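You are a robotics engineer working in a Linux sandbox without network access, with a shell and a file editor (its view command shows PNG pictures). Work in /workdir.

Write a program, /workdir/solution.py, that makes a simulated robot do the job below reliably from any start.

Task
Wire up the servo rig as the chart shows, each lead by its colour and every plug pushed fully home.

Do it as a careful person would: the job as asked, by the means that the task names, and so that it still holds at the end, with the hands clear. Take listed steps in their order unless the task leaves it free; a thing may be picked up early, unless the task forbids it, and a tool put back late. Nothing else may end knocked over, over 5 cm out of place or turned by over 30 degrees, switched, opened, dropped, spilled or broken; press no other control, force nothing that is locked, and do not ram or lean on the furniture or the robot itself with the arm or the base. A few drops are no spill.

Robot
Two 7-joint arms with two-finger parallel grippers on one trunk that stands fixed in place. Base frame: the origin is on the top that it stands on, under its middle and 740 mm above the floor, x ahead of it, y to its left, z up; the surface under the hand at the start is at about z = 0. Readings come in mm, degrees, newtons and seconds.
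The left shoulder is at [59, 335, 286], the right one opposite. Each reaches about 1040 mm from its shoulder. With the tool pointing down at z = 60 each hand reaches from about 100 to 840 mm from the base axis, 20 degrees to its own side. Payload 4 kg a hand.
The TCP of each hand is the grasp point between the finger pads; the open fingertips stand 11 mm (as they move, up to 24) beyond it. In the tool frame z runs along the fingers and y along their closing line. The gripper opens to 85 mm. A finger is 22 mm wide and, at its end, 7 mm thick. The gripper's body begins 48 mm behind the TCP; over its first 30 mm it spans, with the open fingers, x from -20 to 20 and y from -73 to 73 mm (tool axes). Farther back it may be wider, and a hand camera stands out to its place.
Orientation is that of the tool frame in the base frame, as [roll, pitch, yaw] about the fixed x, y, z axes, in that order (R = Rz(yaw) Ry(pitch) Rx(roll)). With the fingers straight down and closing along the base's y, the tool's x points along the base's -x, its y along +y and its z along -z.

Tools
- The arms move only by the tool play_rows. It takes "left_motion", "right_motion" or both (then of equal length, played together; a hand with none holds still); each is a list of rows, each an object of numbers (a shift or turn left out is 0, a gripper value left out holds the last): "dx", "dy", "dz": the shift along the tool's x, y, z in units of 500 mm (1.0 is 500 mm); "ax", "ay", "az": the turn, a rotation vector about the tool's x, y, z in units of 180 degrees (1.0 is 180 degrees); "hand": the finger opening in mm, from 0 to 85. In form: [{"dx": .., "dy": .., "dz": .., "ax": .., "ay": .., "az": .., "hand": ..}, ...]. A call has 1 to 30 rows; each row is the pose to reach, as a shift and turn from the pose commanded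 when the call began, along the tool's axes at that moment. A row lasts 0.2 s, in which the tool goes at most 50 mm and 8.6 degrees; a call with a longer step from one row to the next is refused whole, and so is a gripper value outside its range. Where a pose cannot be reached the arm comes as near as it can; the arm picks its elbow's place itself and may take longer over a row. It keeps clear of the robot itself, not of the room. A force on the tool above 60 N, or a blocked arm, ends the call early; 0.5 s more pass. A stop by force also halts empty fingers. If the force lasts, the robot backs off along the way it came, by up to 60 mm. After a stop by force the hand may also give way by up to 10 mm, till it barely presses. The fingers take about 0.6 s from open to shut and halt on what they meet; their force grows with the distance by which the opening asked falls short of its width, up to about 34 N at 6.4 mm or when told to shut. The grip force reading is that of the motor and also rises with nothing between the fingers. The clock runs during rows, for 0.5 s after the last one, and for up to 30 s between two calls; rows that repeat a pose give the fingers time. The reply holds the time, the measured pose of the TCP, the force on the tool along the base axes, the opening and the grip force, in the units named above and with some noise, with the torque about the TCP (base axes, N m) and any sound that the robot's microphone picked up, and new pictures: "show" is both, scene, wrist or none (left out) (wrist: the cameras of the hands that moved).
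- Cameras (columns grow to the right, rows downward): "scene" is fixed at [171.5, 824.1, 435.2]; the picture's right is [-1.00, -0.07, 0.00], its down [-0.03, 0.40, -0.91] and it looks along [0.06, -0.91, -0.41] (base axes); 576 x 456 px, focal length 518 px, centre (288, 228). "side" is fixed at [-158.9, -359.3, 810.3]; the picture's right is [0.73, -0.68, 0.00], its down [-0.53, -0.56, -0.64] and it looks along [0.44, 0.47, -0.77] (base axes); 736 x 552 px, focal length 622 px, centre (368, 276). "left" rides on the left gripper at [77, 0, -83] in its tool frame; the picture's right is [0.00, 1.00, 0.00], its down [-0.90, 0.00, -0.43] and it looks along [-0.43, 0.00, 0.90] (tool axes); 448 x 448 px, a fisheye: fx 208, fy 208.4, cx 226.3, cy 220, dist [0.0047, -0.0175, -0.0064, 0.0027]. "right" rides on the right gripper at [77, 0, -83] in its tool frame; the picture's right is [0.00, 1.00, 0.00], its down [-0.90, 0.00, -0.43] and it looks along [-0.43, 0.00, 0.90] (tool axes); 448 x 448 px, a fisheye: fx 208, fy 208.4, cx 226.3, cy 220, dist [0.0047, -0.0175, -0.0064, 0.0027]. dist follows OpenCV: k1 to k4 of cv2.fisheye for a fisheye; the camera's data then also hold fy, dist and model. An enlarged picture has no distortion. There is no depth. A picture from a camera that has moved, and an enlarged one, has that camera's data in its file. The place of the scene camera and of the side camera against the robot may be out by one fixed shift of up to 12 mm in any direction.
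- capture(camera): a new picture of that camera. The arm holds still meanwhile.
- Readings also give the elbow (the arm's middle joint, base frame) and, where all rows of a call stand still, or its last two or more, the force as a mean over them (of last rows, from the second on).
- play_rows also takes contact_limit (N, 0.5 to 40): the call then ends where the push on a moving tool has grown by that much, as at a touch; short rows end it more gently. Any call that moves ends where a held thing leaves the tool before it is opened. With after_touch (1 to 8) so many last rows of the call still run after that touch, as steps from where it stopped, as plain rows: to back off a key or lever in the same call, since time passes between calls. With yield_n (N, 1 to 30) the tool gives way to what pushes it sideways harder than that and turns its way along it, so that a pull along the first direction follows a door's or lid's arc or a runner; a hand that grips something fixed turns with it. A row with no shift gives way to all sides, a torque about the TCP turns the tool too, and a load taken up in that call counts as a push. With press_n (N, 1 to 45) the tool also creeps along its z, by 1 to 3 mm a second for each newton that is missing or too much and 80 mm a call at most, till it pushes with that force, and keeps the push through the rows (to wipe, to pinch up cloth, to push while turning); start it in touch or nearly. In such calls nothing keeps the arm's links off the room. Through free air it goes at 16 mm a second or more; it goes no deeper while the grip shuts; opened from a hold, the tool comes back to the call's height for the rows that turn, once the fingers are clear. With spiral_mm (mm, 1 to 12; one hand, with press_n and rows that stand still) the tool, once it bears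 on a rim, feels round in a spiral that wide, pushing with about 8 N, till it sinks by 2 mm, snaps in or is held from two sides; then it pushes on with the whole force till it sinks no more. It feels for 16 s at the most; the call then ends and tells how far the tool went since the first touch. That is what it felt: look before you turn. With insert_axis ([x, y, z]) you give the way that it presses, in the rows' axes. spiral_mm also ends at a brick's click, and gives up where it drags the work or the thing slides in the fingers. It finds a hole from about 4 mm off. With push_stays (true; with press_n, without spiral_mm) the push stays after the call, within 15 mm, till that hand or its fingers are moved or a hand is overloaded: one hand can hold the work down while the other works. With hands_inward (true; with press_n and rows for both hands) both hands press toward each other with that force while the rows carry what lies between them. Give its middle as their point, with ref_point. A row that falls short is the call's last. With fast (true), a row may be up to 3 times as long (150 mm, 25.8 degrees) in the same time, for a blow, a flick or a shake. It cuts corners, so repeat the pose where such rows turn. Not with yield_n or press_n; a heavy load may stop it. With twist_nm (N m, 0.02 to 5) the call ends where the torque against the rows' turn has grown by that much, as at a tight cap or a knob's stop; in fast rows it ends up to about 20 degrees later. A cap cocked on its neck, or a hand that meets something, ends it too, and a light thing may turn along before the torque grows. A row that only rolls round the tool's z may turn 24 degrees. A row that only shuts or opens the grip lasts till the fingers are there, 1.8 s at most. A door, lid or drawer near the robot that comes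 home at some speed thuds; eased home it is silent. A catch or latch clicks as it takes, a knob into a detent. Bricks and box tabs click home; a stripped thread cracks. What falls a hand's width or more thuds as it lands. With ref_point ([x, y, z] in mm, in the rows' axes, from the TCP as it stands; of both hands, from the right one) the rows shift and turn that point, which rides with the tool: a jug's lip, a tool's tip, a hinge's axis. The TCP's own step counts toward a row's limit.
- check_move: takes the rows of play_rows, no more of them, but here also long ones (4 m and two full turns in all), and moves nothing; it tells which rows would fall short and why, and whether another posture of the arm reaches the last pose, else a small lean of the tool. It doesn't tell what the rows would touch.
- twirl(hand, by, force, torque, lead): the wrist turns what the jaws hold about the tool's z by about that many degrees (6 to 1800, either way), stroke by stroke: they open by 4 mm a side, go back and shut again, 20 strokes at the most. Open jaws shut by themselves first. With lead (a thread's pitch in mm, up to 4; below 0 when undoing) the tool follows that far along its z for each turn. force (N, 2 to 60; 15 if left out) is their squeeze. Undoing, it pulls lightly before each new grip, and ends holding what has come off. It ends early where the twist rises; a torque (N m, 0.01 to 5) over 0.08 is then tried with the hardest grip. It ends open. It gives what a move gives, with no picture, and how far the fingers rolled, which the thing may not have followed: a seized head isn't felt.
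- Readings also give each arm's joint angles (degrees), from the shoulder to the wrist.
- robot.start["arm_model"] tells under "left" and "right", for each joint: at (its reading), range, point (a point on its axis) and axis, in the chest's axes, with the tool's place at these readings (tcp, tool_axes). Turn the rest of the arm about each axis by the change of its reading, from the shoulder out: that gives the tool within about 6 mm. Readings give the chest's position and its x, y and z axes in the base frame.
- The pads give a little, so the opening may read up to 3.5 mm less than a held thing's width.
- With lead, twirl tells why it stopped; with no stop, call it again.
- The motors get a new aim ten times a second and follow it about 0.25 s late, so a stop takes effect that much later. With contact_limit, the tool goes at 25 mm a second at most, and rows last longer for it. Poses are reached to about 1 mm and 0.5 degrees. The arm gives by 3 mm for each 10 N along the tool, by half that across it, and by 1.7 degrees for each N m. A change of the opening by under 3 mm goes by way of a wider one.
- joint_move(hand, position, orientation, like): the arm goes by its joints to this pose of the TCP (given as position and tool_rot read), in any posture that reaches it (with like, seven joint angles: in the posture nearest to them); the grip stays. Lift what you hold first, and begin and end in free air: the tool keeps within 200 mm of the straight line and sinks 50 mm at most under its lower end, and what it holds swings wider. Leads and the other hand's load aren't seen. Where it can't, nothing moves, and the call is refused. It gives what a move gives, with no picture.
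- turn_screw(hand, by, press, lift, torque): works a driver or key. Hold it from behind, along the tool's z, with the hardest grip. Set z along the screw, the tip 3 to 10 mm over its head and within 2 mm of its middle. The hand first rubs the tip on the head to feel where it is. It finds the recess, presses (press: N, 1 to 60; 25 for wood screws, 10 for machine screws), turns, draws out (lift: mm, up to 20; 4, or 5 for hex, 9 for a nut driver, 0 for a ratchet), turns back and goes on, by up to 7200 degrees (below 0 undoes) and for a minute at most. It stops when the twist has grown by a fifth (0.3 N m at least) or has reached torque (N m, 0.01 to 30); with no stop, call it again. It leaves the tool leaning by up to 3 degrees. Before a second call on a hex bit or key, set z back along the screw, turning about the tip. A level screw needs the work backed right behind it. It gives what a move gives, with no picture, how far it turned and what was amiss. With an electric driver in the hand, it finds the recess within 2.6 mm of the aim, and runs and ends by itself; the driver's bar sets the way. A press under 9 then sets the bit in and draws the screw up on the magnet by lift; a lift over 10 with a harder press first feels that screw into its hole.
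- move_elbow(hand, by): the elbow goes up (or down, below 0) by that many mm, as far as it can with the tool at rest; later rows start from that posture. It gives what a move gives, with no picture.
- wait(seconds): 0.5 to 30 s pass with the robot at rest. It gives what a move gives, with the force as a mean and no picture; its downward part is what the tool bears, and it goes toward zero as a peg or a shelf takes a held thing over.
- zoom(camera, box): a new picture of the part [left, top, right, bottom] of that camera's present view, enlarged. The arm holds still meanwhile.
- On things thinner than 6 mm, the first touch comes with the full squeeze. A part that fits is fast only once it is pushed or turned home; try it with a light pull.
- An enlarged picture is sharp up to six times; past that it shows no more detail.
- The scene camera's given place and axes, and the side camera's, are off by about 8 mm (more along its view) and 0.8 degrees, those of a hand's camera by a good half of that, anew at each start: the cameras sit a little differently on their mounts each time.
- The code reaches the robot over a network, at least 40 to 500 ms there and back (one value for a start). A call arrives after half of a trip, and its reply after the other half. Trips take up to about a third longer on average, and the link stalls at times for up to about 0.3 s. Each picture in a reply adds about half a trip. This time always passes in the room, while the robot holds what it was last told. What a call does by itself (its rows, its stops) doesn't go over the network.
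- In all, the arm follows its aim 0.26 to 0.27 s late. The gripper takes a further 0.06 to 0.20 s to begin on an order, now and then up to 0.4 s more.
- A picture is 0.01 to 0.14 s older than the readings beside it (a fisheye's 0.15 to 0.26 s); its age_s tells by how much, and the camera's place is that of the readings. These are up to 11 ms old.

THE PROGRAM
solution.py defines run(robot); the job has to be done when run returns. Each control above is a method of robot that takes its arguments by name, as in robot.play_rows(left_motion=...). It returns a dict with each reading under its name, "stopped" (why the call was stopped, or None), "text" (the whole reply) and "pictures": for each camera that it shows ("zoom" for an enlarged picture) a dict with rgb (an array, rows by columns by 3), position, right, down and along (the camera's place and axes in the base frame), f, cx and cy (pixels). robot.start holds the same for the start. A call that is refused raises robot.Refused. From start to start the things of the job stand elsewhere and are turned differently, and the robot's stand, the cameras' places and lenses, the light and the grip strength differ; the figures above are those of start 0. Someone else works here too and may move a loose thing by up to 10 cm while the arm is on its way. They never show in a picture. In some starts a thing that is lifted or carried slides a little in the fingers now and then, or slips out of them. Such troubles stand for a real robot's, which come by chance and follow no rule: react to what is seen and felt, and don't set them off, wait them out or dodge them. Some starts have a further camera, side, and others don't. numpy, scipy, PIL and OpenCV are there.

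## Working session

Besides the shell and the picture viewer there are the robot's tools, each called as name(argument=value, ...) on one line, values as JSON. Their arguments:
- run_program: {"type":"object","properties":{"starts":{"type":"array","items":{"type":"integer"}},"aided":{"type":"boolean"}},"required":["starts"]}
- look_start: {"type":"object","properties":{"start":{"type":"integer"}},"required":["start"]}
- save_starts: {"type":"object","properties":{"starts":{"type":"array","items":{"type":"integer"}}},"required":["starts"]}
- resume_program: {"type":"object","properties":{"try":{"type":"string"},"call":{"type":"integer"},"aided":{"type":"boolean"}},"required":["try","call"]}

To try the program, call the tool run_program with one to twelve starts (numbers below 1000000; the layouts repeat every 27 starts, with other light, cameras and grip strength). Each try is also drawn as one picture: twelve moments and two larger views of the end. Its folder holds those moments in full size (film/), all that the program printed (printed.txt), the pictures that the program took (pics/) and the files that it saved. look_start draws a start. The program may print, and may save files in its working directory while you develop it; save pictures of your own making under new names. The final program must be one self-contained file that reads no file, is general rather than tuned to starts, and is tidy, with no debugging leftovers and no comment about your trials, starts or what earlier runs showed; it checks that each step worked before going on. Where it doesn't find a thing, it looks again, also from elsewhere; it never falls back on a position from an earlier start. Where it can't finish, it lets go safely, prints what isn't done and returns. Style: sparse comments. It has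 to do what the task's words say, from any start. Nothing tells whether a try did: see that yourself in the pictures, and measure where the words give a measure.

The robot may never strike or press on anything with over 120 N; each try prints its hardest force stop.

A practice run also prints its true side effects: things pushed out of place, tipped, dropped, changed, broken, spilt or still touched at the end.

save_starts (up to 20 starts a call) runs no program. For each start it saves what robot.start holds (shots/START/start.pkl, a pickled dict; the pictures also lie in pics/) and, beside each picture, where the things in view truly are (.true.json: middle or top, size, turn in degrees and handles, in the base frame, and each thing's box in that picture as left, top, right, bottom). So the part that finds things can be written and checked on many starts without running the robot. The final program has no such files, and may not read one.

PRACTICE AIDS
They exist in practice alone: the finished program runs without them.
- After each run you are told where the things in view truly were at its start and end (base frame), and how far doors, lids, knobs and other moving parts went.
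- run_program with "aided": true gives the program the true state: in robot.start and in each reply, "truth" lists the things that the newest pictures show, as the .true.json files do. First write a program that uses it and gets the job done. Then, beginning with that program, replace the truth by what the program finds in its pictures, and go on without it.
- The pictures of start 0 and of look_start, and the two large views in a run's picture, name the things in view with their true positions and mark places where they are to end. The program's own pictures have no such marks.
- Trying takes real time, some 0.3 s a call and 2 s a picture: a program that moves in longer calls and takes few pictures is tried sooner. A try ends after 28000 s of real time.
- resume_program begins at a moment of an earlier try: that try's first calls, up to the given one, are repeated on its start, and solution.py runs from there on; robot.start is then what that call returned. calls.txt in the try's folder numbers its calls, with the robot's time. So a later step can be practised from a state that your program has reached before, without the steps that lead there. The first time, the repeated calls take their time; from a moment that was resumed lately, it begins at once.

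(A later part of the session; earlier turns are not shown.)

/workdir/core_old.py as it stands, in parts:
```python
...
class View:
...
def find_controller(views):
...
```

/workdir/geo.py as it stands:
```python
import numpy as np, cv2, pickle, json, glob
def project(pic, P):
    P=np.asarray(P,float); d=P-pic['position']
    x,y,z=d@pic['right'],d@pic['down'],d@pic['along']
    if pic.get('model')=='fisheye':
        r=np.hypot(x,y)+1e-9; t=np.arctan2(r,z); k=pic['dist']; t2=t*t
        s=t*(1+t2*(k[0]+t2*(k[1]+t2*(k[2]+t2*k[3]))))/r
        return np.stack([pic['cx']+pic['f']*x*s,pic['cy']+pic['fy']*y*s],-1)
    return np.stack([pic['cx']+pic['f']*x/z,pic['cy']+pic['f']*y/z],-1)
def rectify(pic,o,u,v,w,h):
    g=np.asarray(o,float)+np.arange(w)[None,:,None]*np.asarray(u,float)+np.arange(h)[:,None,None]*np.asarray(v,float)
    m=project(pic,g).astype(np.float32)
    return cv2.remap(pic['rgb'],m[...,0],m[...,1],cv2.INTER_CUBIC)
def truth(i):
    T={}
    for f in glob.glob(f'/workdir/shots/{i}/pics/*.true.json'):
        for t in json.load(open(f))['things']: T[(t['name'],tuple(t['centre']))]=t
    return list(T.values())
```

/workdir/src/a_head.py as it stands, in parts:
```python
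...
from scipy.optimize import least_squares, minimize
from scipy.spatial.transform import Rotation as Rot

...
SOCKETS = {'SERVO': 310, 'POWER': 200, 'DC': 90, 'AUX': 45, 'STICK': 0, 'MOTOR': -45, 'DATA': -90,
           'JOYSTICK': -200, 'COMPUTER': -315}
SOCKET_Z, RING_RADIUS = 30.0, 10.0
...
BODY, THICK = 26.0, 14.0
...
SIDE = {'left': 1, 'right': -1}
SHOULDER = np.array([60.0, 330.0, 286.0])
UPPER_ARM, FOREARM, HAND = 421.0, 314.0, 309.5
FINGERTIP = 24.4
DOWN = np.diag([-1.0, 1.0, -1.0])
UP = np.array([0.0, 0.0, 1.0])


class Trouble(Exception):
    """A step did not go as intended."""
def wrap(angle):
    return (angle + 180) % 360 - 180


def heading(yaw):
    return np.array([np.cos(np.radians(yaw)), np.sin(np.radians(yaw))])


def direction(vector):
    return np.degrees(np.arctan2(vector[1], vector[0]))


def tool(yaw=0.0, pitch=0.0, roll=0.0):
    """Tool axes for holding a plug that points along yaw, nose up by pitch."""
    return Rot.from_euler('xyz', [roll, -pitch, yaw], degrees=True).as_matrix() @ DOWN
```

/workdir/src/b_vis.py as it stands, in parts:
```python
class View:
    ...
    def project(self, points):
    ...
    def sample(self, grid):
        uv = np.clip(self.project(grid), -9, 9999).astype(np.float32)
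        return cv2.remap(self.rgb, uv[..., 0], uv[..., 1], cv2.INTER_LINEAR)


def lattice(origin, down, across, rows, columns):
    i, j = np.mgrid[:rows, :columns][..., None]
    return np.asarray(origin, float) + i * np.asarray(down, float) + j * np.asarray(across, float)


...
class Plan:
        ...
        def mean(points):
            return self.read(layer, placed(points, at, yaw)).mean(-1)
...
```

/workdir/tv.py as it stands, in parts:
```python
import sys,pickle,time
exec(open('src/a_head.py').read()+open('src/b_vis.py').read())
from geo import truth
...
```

```bash
cd /workdir && timeout 300 python -u tv.py 2>&1 | cut -c1-130 | head -12; cat mont.py; ls runs; cat lay.py; cat lg2.sh; cat ov.py
```

```text
0 left  Fr17/166/0.68 Fr18/164/0.63 Fy23/161/0.53 Fy24/-166/0.54 Fy255/152/0.58 1.1
0 right  Fy159/-174/0.72 Fy166/175/0.71 Fy19/-166/0.50 Fy17/-164/0.50 2.0
1 left  Fr17/170/0.71 Fr11/25/0.62 Fy258/164/0.67 Fy19/156/0.52 Fy190/170/0.54 Fy93/-18/0.50 Fy240/25/0.54 Fy118/180/0.52 Fg13/164
1 right  Fr13/-161/0.55 Fr17/-159/0.56 Fy50/-179/0.86 Fy43/-178/0.86 Fy23/-158/0.51 Fy8/-27/0.57 1.9
2 left  Fr21/-165/0.55 Fr20/-163/0.55 Fy12/163/0.54 Fy12/163/0.52 0.9
2 right  Fr188/173/0.65 Fr248/-180/0.59 Fy42/179/0.82 Fy50/179/0.72 Fy23/-162/0.52 1.6
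3 left  Fy252/160/0.61 Fy92/-169/0.61 Fy129/16/0.58 Fy251/-144/0.57 Fy17/159/0.54 Fy22/164/0.52 Fy73/-5/0.53 Fy85/172/0.56 Fg5/179
3 right  Fr13/-158/0.52 Fr16/-160/0.51 Fy68/175/0.79 Fy76/-172/0.72 Fy27/178/0.67 Fy42/-170/0.54 1.7
4 left  Fr85/-175/0.64 Fy17/161/0.54 Fy18/163/0.53 1.1
4 right  Fy24/179/0.75 Fy38/-174/0.72 1.0
5 left  Fr6/166/0.68 Fr43/-173/0.59 Fr26/165/0.54 Fy259/170/0.66 Fy271/143/0.65 Fy260/-169/0.62 Fy274/-124/0.57 Fy25/155/0.51 Fy15
5 right  Fr89/-173/0.60 Fr13/-162/0.55 Fg17/-159/0.53 Fg19/-160/0.51 0.6
import sys, cv2, numpy as np
def mont(files, cols, out, scale=1.0, labels=None):
    ims=[cv2.imread(f) if isinstance(f,str) else f for f in files]
    ims=[i if i is not None else np.zeros((10,10,3),np.uint8) for i in ims]
    ims=[cv2.resize(i,None,fx=scale,fy=scale,interpolation=cv2.INTER_AREA if scale<1 else cv2.INTER_CUBIC) for i in ims]
    h=max(i.shape[0] for i in ims); w=max(i.shape[1] for i in ims)
    rows=(len(ims)+cols-1)//cols
    M=np.zeros((rows*h,cols*w,3),np.uint8)
    for k,i in enumerate(ims):
        r,c=divmod(k,cols); M[r*h:r*h+i.shape[0],c*w:c*w+i.shape[1]]=i
        if labels: cv2.putText(M,str(labels[k]),(c*w+4,r*h+16),0,0.5,(0,255,255),1,cv2.LINE_AA)
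    cv2.imwrite(out,M)
if __name__=='__main__':
    out=sys.argv[1]; cols=int(sys.argv[2]); sc=float(sys.argv[3]); fs=sys.argv[4:]
    mont(fs,cols,out,sc,[f[-24:] for f in fs])
003_start0
004_start0
004_start18
004_start25
004_start8
005_start0
006_start0
007_start0
008_start0
008_start25
008_start4
008_start8
009_start0
010_start0
011_start0
012_start0
013_start0
014_start0
015_start0
import sys,pickle,cv2,numpy as np
from mont import mont
from core import View
from geo import truth
ims=[];lab=[]
s=2.0
for i in range(27):
    S=pickle.load(open(f'shots/{i}/start.pkl','rb'))
    a=[View(S['pictures'][h]).patch([480,540,5],[0,-s,0],[-s,0,0],int(1080/s),int(400/s)) for h in('left','right')]
    im=a[0].copy(); im[:,270:]=a[1][:,270:]
    im=im[...,::-1].copy()
    for t in truth(i):
        if 'plug' in t['name']:
            c=t['centre']; u,v=int((540-c[1])/s),int((480-c[0])/s)
            cv2.circle(im,(u,v),2,(255,255,255),-1)
    ims.append(im);lab.append(i)
mont(ims,3,'v/a.png',1,lab)
d=$(ls -d runs/* | tail -1); echo $d; grep -v "   at\|^\[k\| pre \| open " $d/log.txt | sed 's/T \[[^]]*\]//; s/\] \[[^]]*\] F/] F/' | cut -c1-200
import sys,pickle,glob,cv2,numpy as np
from mont import mont
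from core import View
ims=[];lab=[]
for run in sys.argv[3:]:
    d=sorted(glob.glob(f'runs/*{run}'))[-1]
    for f in sorted(glob.glob(d+'/k*.pkl')):
        k=pickle.load(open(f,'rb')); p=k['state'][k['arm']+'_position']
        if 'model' in k['pic'] and p[2]>175:
            s=float(sys.argv[2])
            a=View(k['pic'],k['mount']).patch([530,450,7],[0,-s,0],[-s,0,0],int(900/s),int(470/s))
            ims.append(a[...,::-1].copy()); lab.append(run[-7:]+' '+f[-7:-4])
mont(ims,int(sys.argv[1]),'v/a.png',1,lab)
```

View /workdir/start0/pics/000_side.png

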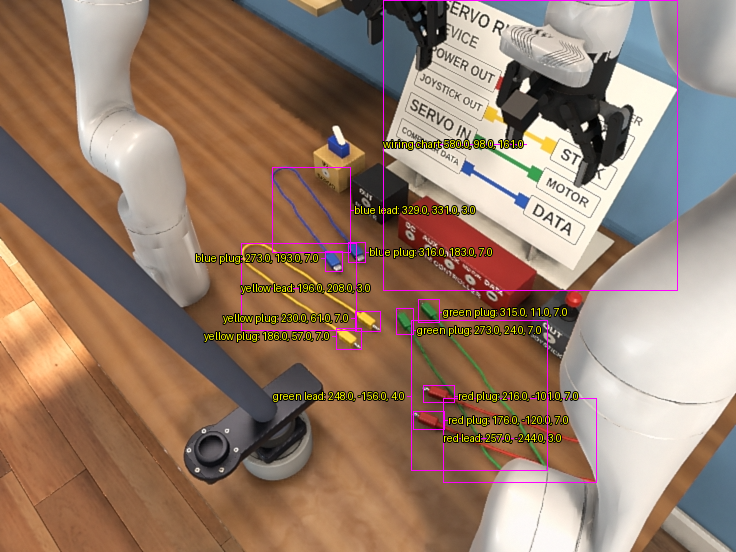

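```bash
cd /workdir && grep -h "HELD\|STOP\|push\|spiral\|pressed" runs/015_start0/log.txt runs/014_start0/log.txt | sed 's/T \[[^]]*\]//' | cut -c1-190 | head -70; ls runs/015_start0; tail -5 runs/015_start0/calls.txt
```

```text
 pressed [237.5 872.5  24.2] [-179.9    0.1  -75.9] F [-0.5 -2.2  7.6]  14.1 7.4 
 HELD green 67 -> 83 [-3.19  0.13 16.69]
   STOP stopped in row 15 (left hand): the force on the tool changed by as much as was asked; the 
 push [374.8 350.3  48.8] [-179.8   -0.4  179.7] F [-1.1  0.1 -0.7]  14.1 33.7 
   STOP stopped in row 5 (left hand): it sank and bears again, or is held from two sides; the comm
 spiral [376.7 350.7  50.8] [179.9  -4.9 178.7] F [-2.2  0.6 -0.7]  14.1 33.9 {'the left tool went since the first touch': [1.9, 0.7, 1.9]}
 pressed [336.8 880.1  24.9] [-179.9    0.4  -77.9] F [-0.2 -0.6  7.9]  14.2 6.7 
 HELD green 90 -> 89 [-5.63  0.29 16.98]
   STOP stopped in row 17 (left hand): the force on the tool changed by as much as was asked; the 
 push [378.4  -4.6  47.9] [-179.9   -0.5  179.8] F [-0.4 -0.4 -0.6]  14.2 34.4 {'heard': 'snap'}
 pressed [ 57.9 989.6  25.8] [-179.7    0.4  -64.3] F [0.4 0.  8.2]  14.0 7.4 
 HELD red 90 -> 89 [-1.21 -0.12 18.39]
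   STOP stopped in row 15 (left hand): the force on the tool changed by as much as was asked; the 
 push [379.5 240.2  48.6] [179.9  -0.5 179.7] F [-1.7 -0.4  3.2]  14.0 33.6 {'heard': 'snap'}
 pressed [131.1 658.5  24.2] [179.9  -0.1 -74.9] F [-2.3 -2.9 14. ]  14.0 4.5 
 HELD red 75 -> 89 [-2.58 -0.24 16.99]
   STOP stopped in row 15 (left hand): the force on the tool changed by as much as was asked; the 
 push [379.  130.2  47.5] [179.7  -0.5 179.4] F [-1.8 -0.3  0.5]  14.0 31.5 {'heard': 'snap'}
   STOP stopped in row 9 (right hand): the force on the tool changed by as much as was asked; the 
   STOP stopped in row 8 (right hand): the force on the tool changed by as much as was asked; the 
   STOP stopped in row 15 (right hand): the force on the tool changed by as much as was asked; the
 push [379.8 -49.8  47.3] [-179.8   -0.5 -179.8] F [-1.1 -0.5 -0.6]  17.9 33.8 {'heard': 'snap'}
calls.txt
film
film.png
k001.pkl
k002.pkl
k003.pkl
k004.pkl
k005.pkl
k006.pkl
k007.pkl
k008.pkl
k009.pkl
k010.pkl
k011.pkl
k012.pkl
log.txt
pics
printed.txt
solution.py
153 350.4 s play_rows
154 351.8 s play_rows
155 353.0 s play_rows
156 354.8 s play_rows
157 354.9 s capture
```

```bash
cd /workdir && timeout 100 python - <<'E'
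import pickle,glob,numpy as np
np.set_printoptions(precision=3,suppress=True,linewidth=160)
n=0
for f in sorted(glob.glob('runs/*/k*.pkl')):
    k=pickle.load(open(f,'rb'))
    if 'model' not in k['pic']:
        p=k['pic']; print(f,{a:(b.shape if a=='rgb' else b) for a,b in p.items()}, k['state'][k['arm']+'_tool_rot']); n+=1
        if n>1: break
print(k['state'].keys())
from geo import truth
import core_old as C
rows=[]
for i in range(27):
    S=pickle.load(open(f'shots/{i}/start.pkl','rb'))
    T=truth(i)
    ch=[t for t in T if 'chart' in t['name']]
    f,m=C.find_controller([C.View(S['pictures'][h]) for h in C.SIDE]); f=min((395,445),key=lambda v:abs(v-f)); m=min((40,-10,-60),key=lambda v:abs(v-m))
    s=f'{i:2d} {f} {m:3d} '
    for c in ('red','green','yellow','blue'):
        for t in sorted([t for t in T if c+' plug' in t['name']],key=lambda t:t['centre'][0]): s+=f" {c[0]}{t['centre'][0]-f:.0f},{t['centre'][1]-m:.0f}/{(t['yaw']+270)%360-180:.0f}"
    print(s)
print(S['chest position'], S.keys())
E
```

```text
runs/005_start0/k010.pkl {'position': array([300.8, -71.7, 107.3]), 'right': array([-0.985,  0.171, -0.   ]), 'down': array([0.154, 0.89 , 0.43 ]), 'along': array([ 0.074,  0.423, -0.903]), 'f': 922.4, 'cx': 215.3, 'cy': -53.2, 'age_s': 0.192, 'rgb': (448, 448, 3)} [-180.0, 0.0, -99.8]
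runs/005_start0/k012.pkl {'position': array([281.6,  -6.4, 130.7]), 'right': array([ 0.003,  1.   , -0.003]), 'down': array([ 0.903, -0.001,  0.43 ]), 'along': array([ 0.43 , -0.004, -0.903]), 'f': 901.1, 'cx': 215.2, 'cy': -82.4, 'age_s': 0.192, 'rgb': (448, 448, 3)} [-179.9, 0.0, 179.9]
dict_keys(['stopped', 'text', 'clock', 'left_position', 'left_tool_rot', 'left_ft_force', 'left_ft_torque', 'left_opening', 'left_grip_force', 'left_joint angles', 'left_elbow', 'right_position', 'right_tool_rot', 'right_ft_force', 'right_ft_torque', 'right_opening', 'right_grip_force', 'right_joint angles', 'right_elbow', "left joints allow a turn about the tool's z of", 'chest position', 'chest axes', 'truth'])
 0 395  40  r-219,-160/110 r-179,-141/113 g-122,-16/73 g-80,-29/80 y-209,17/-85 y-165,21/-85 b-122,153/-104 b-79,143/-104
 1 445  40  r-273,-89/117 r-231,-69/128 g-162,-7/67 g-121,-25/74 y-245,117/-115 y-201,107/-106 b-146,115/-88 b-101,112/-84
 2 445  40  r-257,-16/57 r-220,-40/57 g-106,-140/85 g-62,-144/85 y-210,100/-102 y-167,91/-102 b-83,19/-83 b-40,25/-83
 3 445  40  r-260,-76/87 r-216,-78/87 g-73,-113/106 g-31,-101/106 y-256,34/-93 y-204,30/-104 b-104,-34/-53 b-69,-7/-54
 4 445  40  r-276,-57/96 r-253,-67/90 g-160,-28/66 g-121,-49/62 y-241,80/-110 y-200,65/-110 b-92,148/-108 b-50,135/-108
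 5 395 -10  r-239,-125/114 r-205,-93/121 g-141,-126/63 g-84,-131/77 y-231,166/-96 y-187,161/-96 b-117,4/-83 b-74,9/-83
 6 445  40  r-238,-63/98 r-194,-57/98 g-72,-103/108 g-30,-89/108 y-218,90/-68 y-177,106/-68 b-86,155/-108 b-44,142/-108
 7 445  40  r-236,-61/105 r-194,-50/105 g-103,-22/89 g-59,-23/89 y-215,85/-109 y-175,67/-111 b-109,59/-73 b-62,59/-77
 8 445  40  r-278,-50/91 r-234,-49/91 g-93,-105/93 g-49,-103/93 y-206,199/-122 y-169,176/-122 b-95,96/-102 b-52,87/-102
 9 445 -60  r-257,-106/82 r-210,-98/75 g-112,-77/32 g-91,-80/57 y-270,-21/-83 y-227,-15/-83 b-131,28/-110 b-90,13/-110
10 445 -10  r-236,-21/74 r-193,-33/74 g-138,-73/75 g-96,-84/75 y-264,88/-88 y-220,90/-88 b-146,64/-79 b-103,72/-79
11 445  40  r-218,-123/86 r-174,-126/86 g-74,-130/112 g-34,-114/112 y-217,31/-99 y-174,24/-99 b-131,-17/-108 b-89,-31/-108
12 445 -60  r-204,-144/91 r-160,-144/91 g-136,-36/52 g-101,-63/52 y-236,-34/-121 y-199,-57/-121 b-105,81/-87 b-62,83/-87
13 445  40  r-238,-113/88 r-196,-124/80 g-146,-123/77 g-103,-132/76 y-213,117/-100 y-170,110/-100 b-163,44/-82 b-119,50/-82
14 395  40  r-205,-19/56 r-168,-44/56 g-101,-108/71 g-59,-122/71 y-237,162/-114 y-197,145/-114 b-114,2/-62 b-75,22/-62
15 445 -60  r-231,-39/94 r-187,-36/94 g-96,-139/101 g-53,-130/101 y-222,140/-80 y-179,148/-80 b-84,154/-68 b-43,170/-68
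16 445  40  r-235,-24/102 r-195,-22/84 g-111,-86/66 g-68,-93/71 y-206,111/-80 y-163,118/-80 b-86,117/-121 b-48,94/-121
17 445  40  r-270,-94/113 r-229,-77/113 g-154,-45/107 g-112,-32/107 y-256,21/-82 y-213,27/-82 b-80,100/-58 b-43,123/-58
18 445  40  r-247,-119/91 r-203,-118/91 g-129,-11/88 g-85,-13/88 y-264,-27/-120 y-226,-49/-120 b-123,144/-109 b-81,130/-109
19 445  40  r-283,-22/109 r-241,-8/109 g-84,-91/60 g-45,-109/56 y-197,184/-92 y-154,181/-88 b-81,47/-71 b-40,62/-71
20 445  40  r-195,-145/63 r-156,-165/63 g-97,-38/90 g-53,-38/90 y-229,145/-117 y-174,139/-120 b-81,78/-79 b-39,88/-78
21 395 -10  r-232,-58/102 r-189,-49/102 g-90,-150/94 g-46,-147/94 y-209,57/-82 y-166,63/-82 b-105,68/-85 b-61,71/-85
22 445  40  r-146,-161/89 r-101,-162/88 g-145,-43/85 g-115,-44/81 y-248,-54/-81 y-205,-47/-81 b-78,61/-82 b-34,67/-82
23 445 -10  r-208,-9/100 r-165,-1/100 g-120,-132/92 g-76,-132/90 y-147,154/-88 y-103,156/-88 b-107,21/-95 b-63,17/-95
24 445  40  r-120,4/94 r-76,7/94 g-92,-187/119 g-53,-165/119 y-188,192/-80 y-145,199/-80 b-74,115/-88 b-30,117/-88
25 445 -60  r-154,-159/102 r-111,-150/102 g-97,-61/86 g-54,-64/86 y-243,-35/-116 y-203,-54/-116 b-88,115/-59 b-50,137/-59
26 445 -60  r-220,-156/90 r-176,-156/90 g-146,-21/91 g-102,-20/91 y-192,142/-101 y-148,142/-91 b-81,126/-82 b-38,129/-82
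[-0.1, -0.0, 285.9] dict_keys(['stopped', 'text', 'clock', 'left_position', 'left_tool_rot', 'left_ft_force', 'left_ft_torque', 'left_opening', 'left_grip_force', 'left_joint angles', 'left_elbow', 'right_position', 'right_tool_rot', 'right_ft_force', 'right_ft_torque', 'right_opening', 'right_grip_force', 'right_joint angles', 'right_elbow', 'chest position', 'chest axes', 'pictures', 'arm_model'])
```

```bash
cd /workdir && python - <<'E'
import re
s=open('src/a_head.py').read()
s=s.replace('''DOWN = np.diag([-1.0, 1.0, -1.0])
UP = np.array([0.0, 0.0, 1.0])
''','''ROW_KEYS = ('dx', 'dy', 'dz', 'ax', 'ay', 'az')
''')
s=s[:s.index('def tool(')]+'''def distance(a, b):
    return np.linalg.norm(np.subtract(a[:2], b[:2]))


def tool(yaw):
    """The upright tool, turned to hold a plug that points along yaw."""
    return Rot.from_euler('yz', [180, yaw], degrees=True)
'''
open('src/a_head.py','w').write(s)
E
cat > src/c_rig.py <<'E'


class Rig(namedtuple('Rig', 'front middle')):
    """The row of boxes: the x of their fronts and the y of the controller's middle."""

    def socket(self, name):
        return np.array([self.front, self.middle + SOCKETS[name], SOCKET_Z])

    def rings(self):
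        return np.array([self.socket(name) for name in SOCKETS])

    def on_table(self, points):
        x, y = points[..., 0], points[..., 1] - self.middle
        return (x > -110) & (x < np.where(y > 400, 600, self.front - 4)) & (y > -448) & (y < 1140)


def spokes(count):
    angle = np.linspace(0, 2 * np.pi, count, endpoint=False)
    return np.stack([0 * angle, np.cos(angle), np.sin(angle)], 1)


def match_row(view, guess, span):
    """Where the row of white socket rings seems to be in one picture."""
    shifts = lattice([-span, -span, 0], [3, 0, 0], [0, 3, 0], 2 * span // 3, 2 * span // 3).reshape(-1, 3)
    centres = (shifts[:, None] + guess.rings())[:, :, None]
    contrast = view.whiteness(centres + 6.5 * spokes(8)) - view.whiteness(centres + 14 * spokes(8))
    score = np.clip(np.percentile(contrast, 25, axis=-1), 0, 60).mean(-1)
    return Rig(*(guess + shifts[score.argmax(), :2]))


def fit_ring(view, centre):
    """The middle of a socket's ring from its rim, or None if the rim is not plain to see."""
    rays, radii = spokes(48), np.arange(7, 14, 0.1)
    _, c, s = rays.T
    basis = np.stack([1 + 0 * c, c, s, c * c - s * s, c * s], 1)
    for _ in range(3):
        profile = view.whiteness(centre + rays[:, None] * radii[:, None])
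        rim = radii[ndimage.gaussian_filter1d(profile, 5, axis=1, order=1).argmin(1)]
        fit = least_squares(lambda p: basis @ p - rim, [RING_RADIUS, 0, 0, 0, 0], loss='cauchy', f_scale=0.3)
        centre = centre + [0, *fit.x[1:3]]
    return centre if fit.fun.std() < 0.45 and abs(fit.x[0] - RING_RADIUS) < 1.5 else None


def sight_rings(view, rig):
    """The rings that a picture shows, as their numbers and their pixels."""
    rings = [fit_ring(view, centre) for centre in rig.rings()]
    numbers = [k for k, ring in enumerate(rings) if ring is not None]
    return numbers, view.project(np.reshape([rings[k] for k in numbers], (-1, 3)))


def fit_rig(sightings, guess):
    """The rig's place and both cameras' mount errors that best explain the rings seen."""
    def unpack(x):
        return Rig(*(guess + x[:2])), dict(zip(SIDE, x[2:].reshape(2, 6)))

    def misfit(x):
        rig, mounts = unpack(x)
        misses = [(View(pic, mounts[name]).project(rig.rings()[numbers]) - pixels).ravel()
                  for name, pic, numbers, pixels in sightings]
        return np.concatenate(misses + [mount / [50, 50, 50, 5, 5, 5] for mount in mounts.values()])
    fit = least_squares(misfit, np.zeros(14), loss='soft_l1', f_scale=0.2)
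    if np.median(np.abs(fit.fun)) > 0.6:
        raise Trouble('the pictures of the sockets do not agree')
    return unpack(fit.x)
E
cat > src/d_arm.py <<'E'


def needed_lean(radius, height):
    """The least outward lean of the tool, in radians, at which elbow and wrist stay in range."""
    lean = np.radians(np.arange(-40, 100, 0.25))
    out, up = radius - HAND * np.sin(lean), height + HAND * np.cos(lean) - SHOULDER[2]
    span = np.hypot(out, up)
    corner = np.arccos(np.clip((FOREARM ** 2 + span ** 2 - UPPER_ARM ** 2) / (2 * FOREARM * span), -1, 1))
    wrist = np.degrees(np.pi - lean - np.arctan2(out, up) - corner)
    excess = np.maximum(span - 700, 0) + np.maximum(250 - span, 0) + 5 * np.maximum(wrist - 105, 0)
    return lean[(excess + np.abs(lean)).argmin()]


class Link:
    """Passes calls to the robot and keeps the newest readings and the sounds heard."""

    def __init__(self, robot):
        self.robot, self.state, self.heard = robot, robot.start, ''

    def call(self, control, **arguments):
        try:
            reply = getattr(self.robot, control)(**arguments)
        except self.robot.Refused as refusal:
            raise Trouble(f'{control} was refused: {refusal}') from None
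        self.state = {**self.state, **reply}
        self.heard += ' ' + str(reply.get('heard', ''))
        return reply


class Arm:
    """An arm with its gripper and camera. A pose is (x, y, z, yaw)."""

    def __init__(self, link, name):
        self.link, self.name, self.side = link, name, SIDE[name]
        self.base = SHOULDER[:2] * [1, self.side]
        self.mount, self.yaw, self.holding = np.zeros(6), 0.0, False
        self.first = link.state['pictures'][name], self.position, self.turn

    def read(self, what):
        return np.array(self.link.state[f'{self.name}_{what}'], float)

    @property
    def position(self):
        return self.read('position')

    @property
    def turn(self):
        return Rot.from_euler('xyz', self.read('tool_rot'), degrees=True)

    def bearing(self, point):
        return direction(point[:2] - self.base)

    def lean(self, point):
        return needed_lean(distance(point, self.base), point[2])

    def posture(self, pose):
        return Rot.from_rotvec(np.r_[heading(self.bearing(pose) - 90), 0] * self.lean(pose)) * tool(pose[3])

    def unwound(self, pose):
        """The pose with its yaw on the turn that the wrist can reach."""
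        bearing = self.bearing(pose)
        return np.r_[pose[:3], bearing + self.side * ((self.side * (pose[3] - bearing) + 30) % 360 - 30)]

    def play(self, rows, **options):
        stopped = self.link.call('play_rows', **{f'{self.name}_motion': rows}, **options)['stopped']
        if self.holding and self.read('opening') < 9:
            self.holding = False
            raise Trouble('the plug has slipped from the fingers')
        return stopped

    def follow(self, points, turns, hand=None, rest=0, **options):
        back = self.turn.inv()
        steps = np.c_[back.apply(points - self.position) / 500, (back * turns).as_rotvec() / np.pi]
        rows = [dict(zip(ROW_KEYS, step), **({} if hand is None else {'hand': float(hand)})) for step in steps.tolist()]
        return self.play(rows + rows[-1:] * rest, **options)

    def feel(self, point, turn, step, limit, rest=0):
        """Goes straight to the point or until it meets something; tells whether it did."""
        count = int(np.clip(np.ceil(np.linalg.norm(point - self.position) / step), 1, 28))
        points = np.linspace(self.position, point, count + 1)[1:]
        return bool(self.follow(points, Rot.concatenate([turn] * count), rest=rest, contact_limit=limit))

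    def route(self, poses):
        """A fine path through the poses that keeps off the arm's own base."""
        marks = [np.r_[self.position, self.yaw]] + [self.unwound(np.array(pose, float)) for pose in poses]
        path = []
        for a, b in zip(marks, marks[1:]):
            least = min(245, distance(a, self.base), distance(b, self.base))
            for pose in np.linspace(a, b, 60):
                bearing = self.bearing(pose)
                pose[:2] = self.base + heading(bearing) * max(least, distance(pose, self.base))
                pose[3] = bearing + self.side * np.clip(self.side * (pose[3] - bearing), -35, 335)
                path.append(pose)
        return np.array(path)

    def travel(self, *poses, step=40.0, gentle=False, hand=None, rest=0):
        """Moves through the poses; gently, every call eases in and out so that a hanging lead stays calm."""
        path = self.route(poses)
        turns = Rot.concatenate([self.turn] + [self.posture(pose) for pose in path[1:]])
        effort = np.maximum(np.linalg.norm(np.diff(path[:, :3], axis=0), axis=1) / step,
                            np.degrees((turns[:-1].inv() * turns[1:]).magnitude()) / 7)
        effort = np.r_[0, np.cumsum(effort + 1e-6)]
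        rows = effort[-1] * (np.pi / 2 if gentle else 1)
        calls = int(np.ceil(rows / (29 if gentle else 25)))
        count = max(int(np.ceil(rows / calls)), 14 if gentle else 1)
        share = np.arange(1, count + 1) / count
        if gentle:
            share = (1 - np.cos(np.pi * share)) / 2
        for k in range(calls):
            when = (k + share) / calls * effort[-1]
            way = np.stack([np.interp(when, effort, column) for column in path.T], 1)
            aims = Slerp(effort, turns)(np.minimum(when, effort[-1]))
            try:
                self.follow(way[:, :3], aims, hand, rest if k == calls - 1 else 0)
            finally:
                self.yaw = way[(aims.inv() * self.turn).magnitude().argmin(), 3]
            if np.linalg.norm(self.position - way[-1, :3]) > 12 or (aims[-1].inv() * self.turn).magnitude() > 0.15:
                raise Trouble(f'the {self.name} arm stopped short')

    def grip(self, opening):
        self.holding = False
        self.play([{'hand': float(opening)}])
        return self.read('opening')

    def stow(self):
        """Goes to a pose beside the work, in a posture from which all of the table is in reach."""
        self.link.call('joint_move', hand=self.name, position=[230, self.side * 600, 140],
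                       orientation=[180, 0, 180 + self.side * 75], like=[-58, 18, 0, 127, 0, 35, 163])
        self.yaw = self.side * 75

    def look(self):
        return View(self.link.call('capture', camera=self.name)['pictures'][self.name], self.mount)

    def zoom(self, point, reach):
        pic, position, turn = self.first
        around = np.r_[point[:2], THICK / 2] + reach * np.roll(spokes(8), -1, 1)
        pixels = View(pic, self.mount).project((turn * self.turn.inv()).apply(around - self.position) + position)
        size = len(pic['rgb'])
        half = int(np.clip(np.ptp(pixels, axis=0).max() / 2, 36, 130))
        u, v = np.clip((pixels.min(0) + pixels.max(0)) / 2, half, size - half).astype(int).tolist()
        reply = self.link.call('zoom', camera=self.name, box=[u - half, v - half, u + half, v + half])
        return View(reply['pictures']['zoom'], self.mount)
E
python - <<'E'
s=open('/workdir/src/a_head.py').read()
s=s.replace("from scipy.spatial.transform import Rotation as Rot","from scipy.spatial.transform import Rotation as Rot, Slerp")
open('/workdir/src/a_head.py','w').write(s)
s=open('/workdir/src/b_vis.py').read()
s=s.replace('''        return cv2.remap(self.rgb, uv[..., 0], uv[..., 1], cv2.INTER_LINEAR)
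''','''        return cv2.remap(self.rgb, uv[..., 0], uv[..., 1], cv2.INTER_LINEAR)

    def whiteness(self, points):
        u, v = np.moveaxis(self.project(points), -1, 0)
        return ndimage.map_coordinates(self.rgb.min(2).astype(np.float32), [v, u], order=1)
''')
open('/workdir/src/b_vis.py','w').write(s)
E
cat > dev.py <<'E'


# ---- development only ----
import pickle, functools, time, traceback
np.set_printoptions(precision=1, suppress=True, linewidth=220)
_n, _calls, _truth = [0], [0], [None]
def log(*a):
    with open('log.txt', 'a') as f: print(*a, file=f)
_call = Link.call
def _logged(self, control, **kw):
    _calls[0] += 1
    try: r = _call(self, control, **kw)
    except Trouble as t:
        log(f'  #{_calls[0]} REFUSED', t); raise
    name = kw.get('hand') or kw.get('camera') or ('left' if 'left_motion' in kw else 'right')
    s = self.state
    if control in ('capture', 'zoom'):
        if name not in SIDE: return r
        _n[0] += 1; pic = r['pictures'][name if control == 'capture' else 'zoom']
        job = _job[0]
        pickle.dump(dict(pic=pic, arm=name, mount=job.arms[name].mount, rig=tuple(job.rig) if job.rig else None, truth=r.get('truth'), box=kw.get('box'),
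                         state={k: v for k, v in s.items() if k not in ('pictures', 'arm_model', 'truth')}), open(f'k{_n[0]:03d}.pkl', 'wb'))
        log(f'  #{_calls[0]} [k{_n[0]:03d}]', name, control, kw.get('box', ''), r.get('heard', ''), ' '.join(
            f"{t['name'][0]}{[round(x) for x in t['centre']]}/{wrap(t['yaw'] + 90):.0f},{t['tilt']}" for t in r.get('truth') or [] if 'plug' in t['name']))
    else:
        g = lambda w: np.array(s[f'{name}_{w}'])
        log(f'  #{_calls[0]} {s["clock"]:.0f}s {name[0]}', control if control != 'play_rows' else len(kw[name + '_motion']), g('position'), g('tool_rot').round(), 'F', g('ft_force').round(), 'o', g('opening'), g('grip_force'),
            'J', g('joint angles').round().astype(int), 'HEARD ' + r['heard'] if r.get('heard') else '', 'STOP ' + r['stopped'][:110] if r['stopped'] else '')
    return r
Link.call = _logged
def _short(v):
    if isinstance(v, Arm): return v.name
    if isinstance(v, Plug): return f'P({v.at[0]:.1f},{v.at[1]:.1f}/{v.yaw:.0f} {v.score:.2f})'
    if isinstance(v, (list, tuple)) and not isinstance(v, Rig): return '[' + ' '.join(map(_short, v[:6])) + ']'
    if isinstance(v, (Plan, View)) or callable(v): return type(v).__name__
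    if isinstance(v, float): return f'{v:.2f}'
    return str(v)[:80].replace('\n', '')
def _trace(cls, name, enter=True):
    f = getattr(cls, name)
    @functools.wraps(f)
    def g(self, *a, **k):
        if enter: log('>', name, *map(_short, a))
        try: r = f(self, *a, **k)
        except Trouble as t:
            if not hasattr(t, 'logged'): log('!! TROUBLE in', name, t); t.logged = True
            raise
        if r is not None: log('<', name, *([] if enter else map(_short, a)), '=', _short(r))
        return r
    setattr(cls, name, g)
_job = [None]
_init = Job.__init__
def _new(self, robot):
    _job[0] = self; _init(self, robot)
Job.__init__ = _new
for _name, _f in list(vars(Job).items()):
    if callable(_f) and not _name.startswith('_') and _name not in ('posts', 'lane', 'bay', 'close_up', 'use', 'seated', 'arm_for'): _trace(Job, _name)
for _name in ('plugs', 'pieces', 'gaps'):
    if hasattr(Plan, _name): _trace(Plan, _name, False)
E
cat > src/e_job.py <<'E'


class Job:
    def __init__(self, robot):
        self.link = Link(robot)
        self.arms = {name: Arm(self.link, name) for name in SIDE}
        self.rig, self.active, self.sightings = None, None, []

    def prepare(self):
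        for arm in self.arms.values():
            x, y, z = arm.position
            arm.travel([min(x, 330), y, z, 0], [300, arm.side * 330, 260, arm.side * 20])
            arm.stow()
        for name in ('right', 'left'):
            self.calibrate(self.use(name))

    def use(self, name):
        if self.active not in (None, self.arms[name]):
            self.active.travel([290, self.active.side * 330, 200, self.active.side * 45])
            self.active.stow()
        self.active = self.arms[name]
        return self.active

    def calibrate(self, arm):
        if self.rig is None:
            arm.travel([290, 0, 190, 0], hand=85, rest=1)
            self.rig = match_row(arm.look(), Rig(430, 0), 150)
        for back, across, height, yaw in [(100, 190, 130, 0), (100, 60, 110, 90), (90, -40, 110, -35), (110, 0, 190, 0)]:
            arm.travel([self.rig.front - back, self.rig.middle + arm.side * across, height, arm.side * yaw], hand=85, rest=1)
            view = arm.look()
            self.sightings.append((arm.name, view.pic, *sight_rings(view, match_row(view, self.rig, 18))))
        self.rig, mounts = fit_rig(self.sightings, self.rig)
        for name, mount in mounts.items():
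            self.arms[name].mount = mount
        return self.rig, mounts[arm.name], [len(s[2]) for s in self.sightings]
E
cat > survey.py <<'E'
def run(robot):
    job = Job(robot); job.prepare()
    for name, cols in (('left', ('red', 'green')), ('right', ('yellow', 'blue'))):
        arm = job.use(name); f, m = job.rig
        arm.travel([f - 110, m - arm.side * 130, 190, 0], hand=40, rest=1)
        arm.look(); T = [t for t in job.link.state['truth'] if 'plug' in t['name']]
        for dy in (110, 320): arm.zoom([f - 160, m - arm.side * dy], 150)
        for c in cols:
            P = sorted([t for t in T if c in t['name']], key=lambda t: t['centre'][0])
            if P: arm.zoom(np.mean([t['centre'] for t in P], 0), 70)
        for c in cols:
            P = sorted([t for t in T if c in t['name']], key=lambda t: t['centre'][0])
            if P:
                t = P[0]; arm.travel([*t['centre'][:2], 120, wrap(t['yaw'] + 90)], hand=30, rest=1); arm.zoom(t['centre'], 60)
E
cat > build.sh <<'E'
#!/bin/bash
# build.sh [extra run file]; final: build.sh final
cd /workdir
if [ "$1" = final ]; then cat src/*.py > solution.py; else cat src/*.py dev.py $1 > solution.py; fi
python -m pyflakes solution.py 2>/dev/null | grep -v "imported but unused\|redefinition"; python -c "import ast;ast.parse(open('solution.py').read())"; wc -l solution.py
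E
chmod +x build.sh; ./build.sh survey.py
```

```text
498 solution.py
```

run_program(starts=[10,23], aided=true)

```text
start 10: the program ran to its end; ended at 72 s after 46 calls; force stops 0; side effects: none; picture: runs/016_start10/film.png
truly, at the start (base frame, mm): red lead middle [191.0, -178.0, 3.0]; red plug middle [209.0, -31.0, 7.0], turned -16.0 degrees; red plug middle [252.0, -43.0, 7.0], turned -16.0 degrees; yellow lead middle [199.0, 228.0, 3.0]; yellow plug middle [181.0, 78.0, 7.0], turned -178.0 degrees; yellow plug middle [225.0, 80.0, 7.0], turned -178.0 degrees; green lead middle [283.0, -262.0, 3.0]; green plug middle [307.0, -83.0, 7.0], turned -15.0 degrees; green plug middle [349.0, -94.0, 7.0], turned -15.0 degrees; blue lead middle [293.0, 202.0, 3.0]; blue plug middle [299.0, 54.0, 7.0], turned -169.0 degrees; blue plug middle [342.0, 62.0, 7.0], turned -169.0 degrees; wiring chart middle [625.0, -91.0, 161.0], turned -90.0 degrees; purple t-shirt middle [617.0, 500.0, 345.0]
truly, at the end (base frame, mm): red lead middle [191.0, -178.0, 3.0]; red plug middle [209.0, -31.0, 7.0], turned -16.0 degrees; red plug middle [252.0, -43.0, 7.0], turned -16.0 degrees; yellow lead middle [199.0, 228.0, 3.0]; yellow plug middle [181.0, 78.0, 7.0], turned -178.0 degrees; yellow plug middle [225.0, 80.0, 7.0], turned -178.0 degrees; green lead middle [283.0, -262.0, 3.0]; green plug middle [307.0, -83.0, 7.0], turned -15.0 degrees; green plug middle [349.0, -94.0, 7.0], turned -15.0 degrees; blue lead middle [293.0, 202.0, 3.0]; blue plug middle [299.0, 54.0, 7.0], turned -169.0 degrees; blue plug middle [342.0, 62.0, 7.0], turned -169.0 degrees; wiring chart middle [625.0, -91.0, 161.0], turned -90.0 degrees

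start 23: the program ran to its end; ended at 96 s after 46 calls; force stops 0; side effects: none; picture: runs/016_start23/film.png
truly, at the start (base frame, mm): red lead middle [282.0, -160.0, 3.0]; red plug middle [237.0, -19.0, 7.0], turned 10.0 degrees; red plug middle [280.0, -11.0, 7.0], turned 10.0 degrees; yellow lead middle [316.0, 294.0, 3.0]; yellow plug middle [298.0, 144.0, 7.0], turned -178.0 degrees; yellow plug middle [342.0, 146.0, 7.0], turned -178.0 degrees; green lead middle [349.0, -321.0, 3.0]; green plug middle [325.0, -142.0, 7.0], turned 2.0 degrees; green plug middle [369.0, -142.0, 7.0], turned 0.0 degrees; blue lead middle [381.0, 152.0, 6.0]; blue plug middle [338.0, 11.0, 7.0], turned 175.0 degrees; blue plug middle [382.0, 7.0, 7.0], turned 175.0 degrees; wiring chart middle [636.0, -20.0, 161.0], turned -89.0 degrees; purple t-shirt middle [617.0, 500.0, 345.0]
truly, at the end (base frame, mm): red lead middle [282.0, -160.0, 3.0]; red plug middle [237.0, -19.0, 7.0], turned 10.0 degrees; red plug middle [280.0, -11.0, 7.0], turned 10.0 degrees; yellow lead middle [316.0, 294.0, 3.0]; yellow plug middle [298.0, 144.0, 7.0], turned -178.0 degrees; yellow plug middle [342.0, 146.0, 7.0], turned -178.0 degrees; green lead middle [349.0, -321.0, 3.0]; green plug middle [325.0, -142.0, 7.0], turned 2.0 degrees; green plug middle [369.0, -142.0, 7.0], turned 0.0 degrees; blue lead middle [381.0, 152.0, 6.0]; blue plug middle [338.0, 11.0, 7.0], turned 175.0 degrees; blue plug middle [382.0, 7.0, 7.0], turned 175.0 degrees; wiring chart middle [636.0, -20.0, 161.0], turned -89.0 degrees; purple t-shirt middle [617.0, 500.0, 345.0]
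```

```bash
cd /workdir && cut -c1-170 runs/016_start23/log.txt | grep -v "\[k0" ; grep "^< calib" runs/016_start10/log.txt; cat runs/016_start23/printed.txt
```

```text
> prepare
  #1 2s l 7 [300.7 330.8 260.6] [ 180.    0. -160.] F [ 0.  0. -1.] o 85.0 0.0 J [-29  -6 -25 121  -3  65 165]  
  #2 5s l joint_move [229.9 600.5 139.6] [ 180.   -0. -105.] F [-0.  0. -0.] o 85.0 0.0 J [-60  16  -2 124   1  40 162]  
  #3 7s r 6 [ 299.2 -330.4  260.5] [180.  -0. 160.] F [ 0.  0. -0.] o 85.2 0.1 J [ -90   22 -110  120   22   70  130]  
  #4 13s r joint_move [ 230.  -600.1  140.1] [180.  -0. 105.] F [-1.  0. -0.] o 85.2 0.1 J [-61  16  -4 124   2  40 161]  
> calibrate right
  #5 18s r 17 [289.2  -0.1 189. ] [-180.   -0.  180.] F [-0.  0.  0.] o 85.2 0.1 J [ 23  27 -45 104  22  59 103]  
  #7 21s r 7 [ 338.4 -205.6  128.8] [180.   0. 180.] F [ 0.  0. -0.] o 85.2 0.1 J [-12  23 -45 126  25  40 130]  
  #9 26s r 14 [334.4 -74.7 109.7] [180.   0.  90.] F [1. 0. 0.] o 85.2 0.0 J [ 30  27 -17 116  13  39  35]  
  #11 32s r 19 [346.2  26.7 109.4] [ 180.   -0. -145.] F [ 0. -0.  0.] o 85.2 0.0 J [ 21  44 -49  99  39  55 130]  
  #13 35s r 6 [324.8 -16.1 190.5] [ 180.    0. -180.] F [-0.  0. -0.] o 85.2 0.1 J [ 17  29 -47 103  24  59 107]  
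< calibrate = [Rig(front=np.float64(445.3869198520375), middle=np.float64(-9.287769283122067)) [ 4.7  4.5 -5.  -0.2 -0.2  0.2] [3 5 5 4]]
  #15 39s r 8 [ 289.7 -328.1  201.4] [-180.    0.  135.] F [-0. -0. -0.] o 85.2 0.0 J [-33  -2 -32 130  -1  52 137]  
  #16 41s r joint_move [ 229.6 -600.   139.8] [180.  -0. 105.] F [-0.  0.  0.] o 85.2 0.1 J [-63  16  -5 124   2  40 161]  
> calibrate left
  #17 45s l 12 [344.8 178.1 129.2] [180.   0. 180.] F [ 0. -0.  0.] o 85.0 0.1 J [  1  22 -34 123  19  40 132]  
  #19 50s l 14 [344.6  53.3 111.4] [180.   0. -90.] F [ 0. -0.  1.] o 85.0 0.0 J [ 37  28  -9 112   6  41  40]  
  #21 56s l 19 [355.6 -49.  109.9] [-180.    0.  145.] F [0. 1. 0.] o 85.0 0.1 J [ 27  43 -41  95  34  55 135]  
  #23 59s l 7 [336.1  -9.8 190. ] [-180.    0. -180.] F [ 0. -1.  0.] o 85.0 0.1 J [ 26  29 -37  98  20  60 111]  
< calibrate = [Rig(front=np.float64(445.2515963852704), middle=np.float64(-9.954163368393576)) [ 5.2 -2.1  3.2  0.3 -0.1 -0.8] [3 5 5 4 3 5]]
  #25 62s l 5 [ 334.2 -139.8  190.3] [ 180.   -0. -180.] F [0. 0. 1.] o 40.4 0.0 J [ 42  42 -34  74  23  71 103]  
  #31 70s l 16 [237.2 -19.8 120.9] [-180.    0.  -80.] F [ 1. -0.  0.] o 30.4 0.1 J [ 56  26 -10 112   7  42  10]  
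  #33 72s l 5 [ 326.5 -142.8  118.5] [180.   0. -88.] F [-0.  0.  0.] o 30.4 0.1 J [ 55  42 -10  81   8  57  22]  
  #35 77s l 13 [292.  332.  201.3] [-180.   -0. -135.] F [-1.  1.  0.] o 30.4 0.0 J [ -8  -2  -6 130   0  52 136]  
  #36 80s l joint_move [229.9 600.2 139.7] [ 180.    0. -105.] F [-0.  0. -1.] o 30.4 0.1 J [-60  16  -3 124   1  40 162]  
  #37 85s r 20 [334.8 120.7 187.5] [-180.   -0.  180.] F [ 0. -1.  0.] o 39.9 0.0 J [ 36  42 -42  78  28  70 100]  
  #43 93s r 14 [297.3 143.6 119.4] [180.   0.  92.] F [ 0.  0. -0.] o 29.9 0.0 J [ 53  42 -18  84  14  56  18]  
  #45 95s r 5 [338.6  11.  119.2] [180.  -0.  85.] F [ 0. -0.  0.] o 29.9 0.0 J [ 39  32 -17 103  12  46  23]  
< calibrate = [Rig(front=np.float64(444.9657082434174), middle=np.float64(-10.796930169922309)) [ 1.7 -1.5 -9.5  0.  -0.3 -0. ] [3 5 4 4]]
< calibrate = [Rig(front=np.float64(444.77914926257534), middle=np.float64(-10.036229703147693) [-6.2  2.8 -6.4 -0.2  0.3  0.1] [3 5 4 4 4 5]]
```

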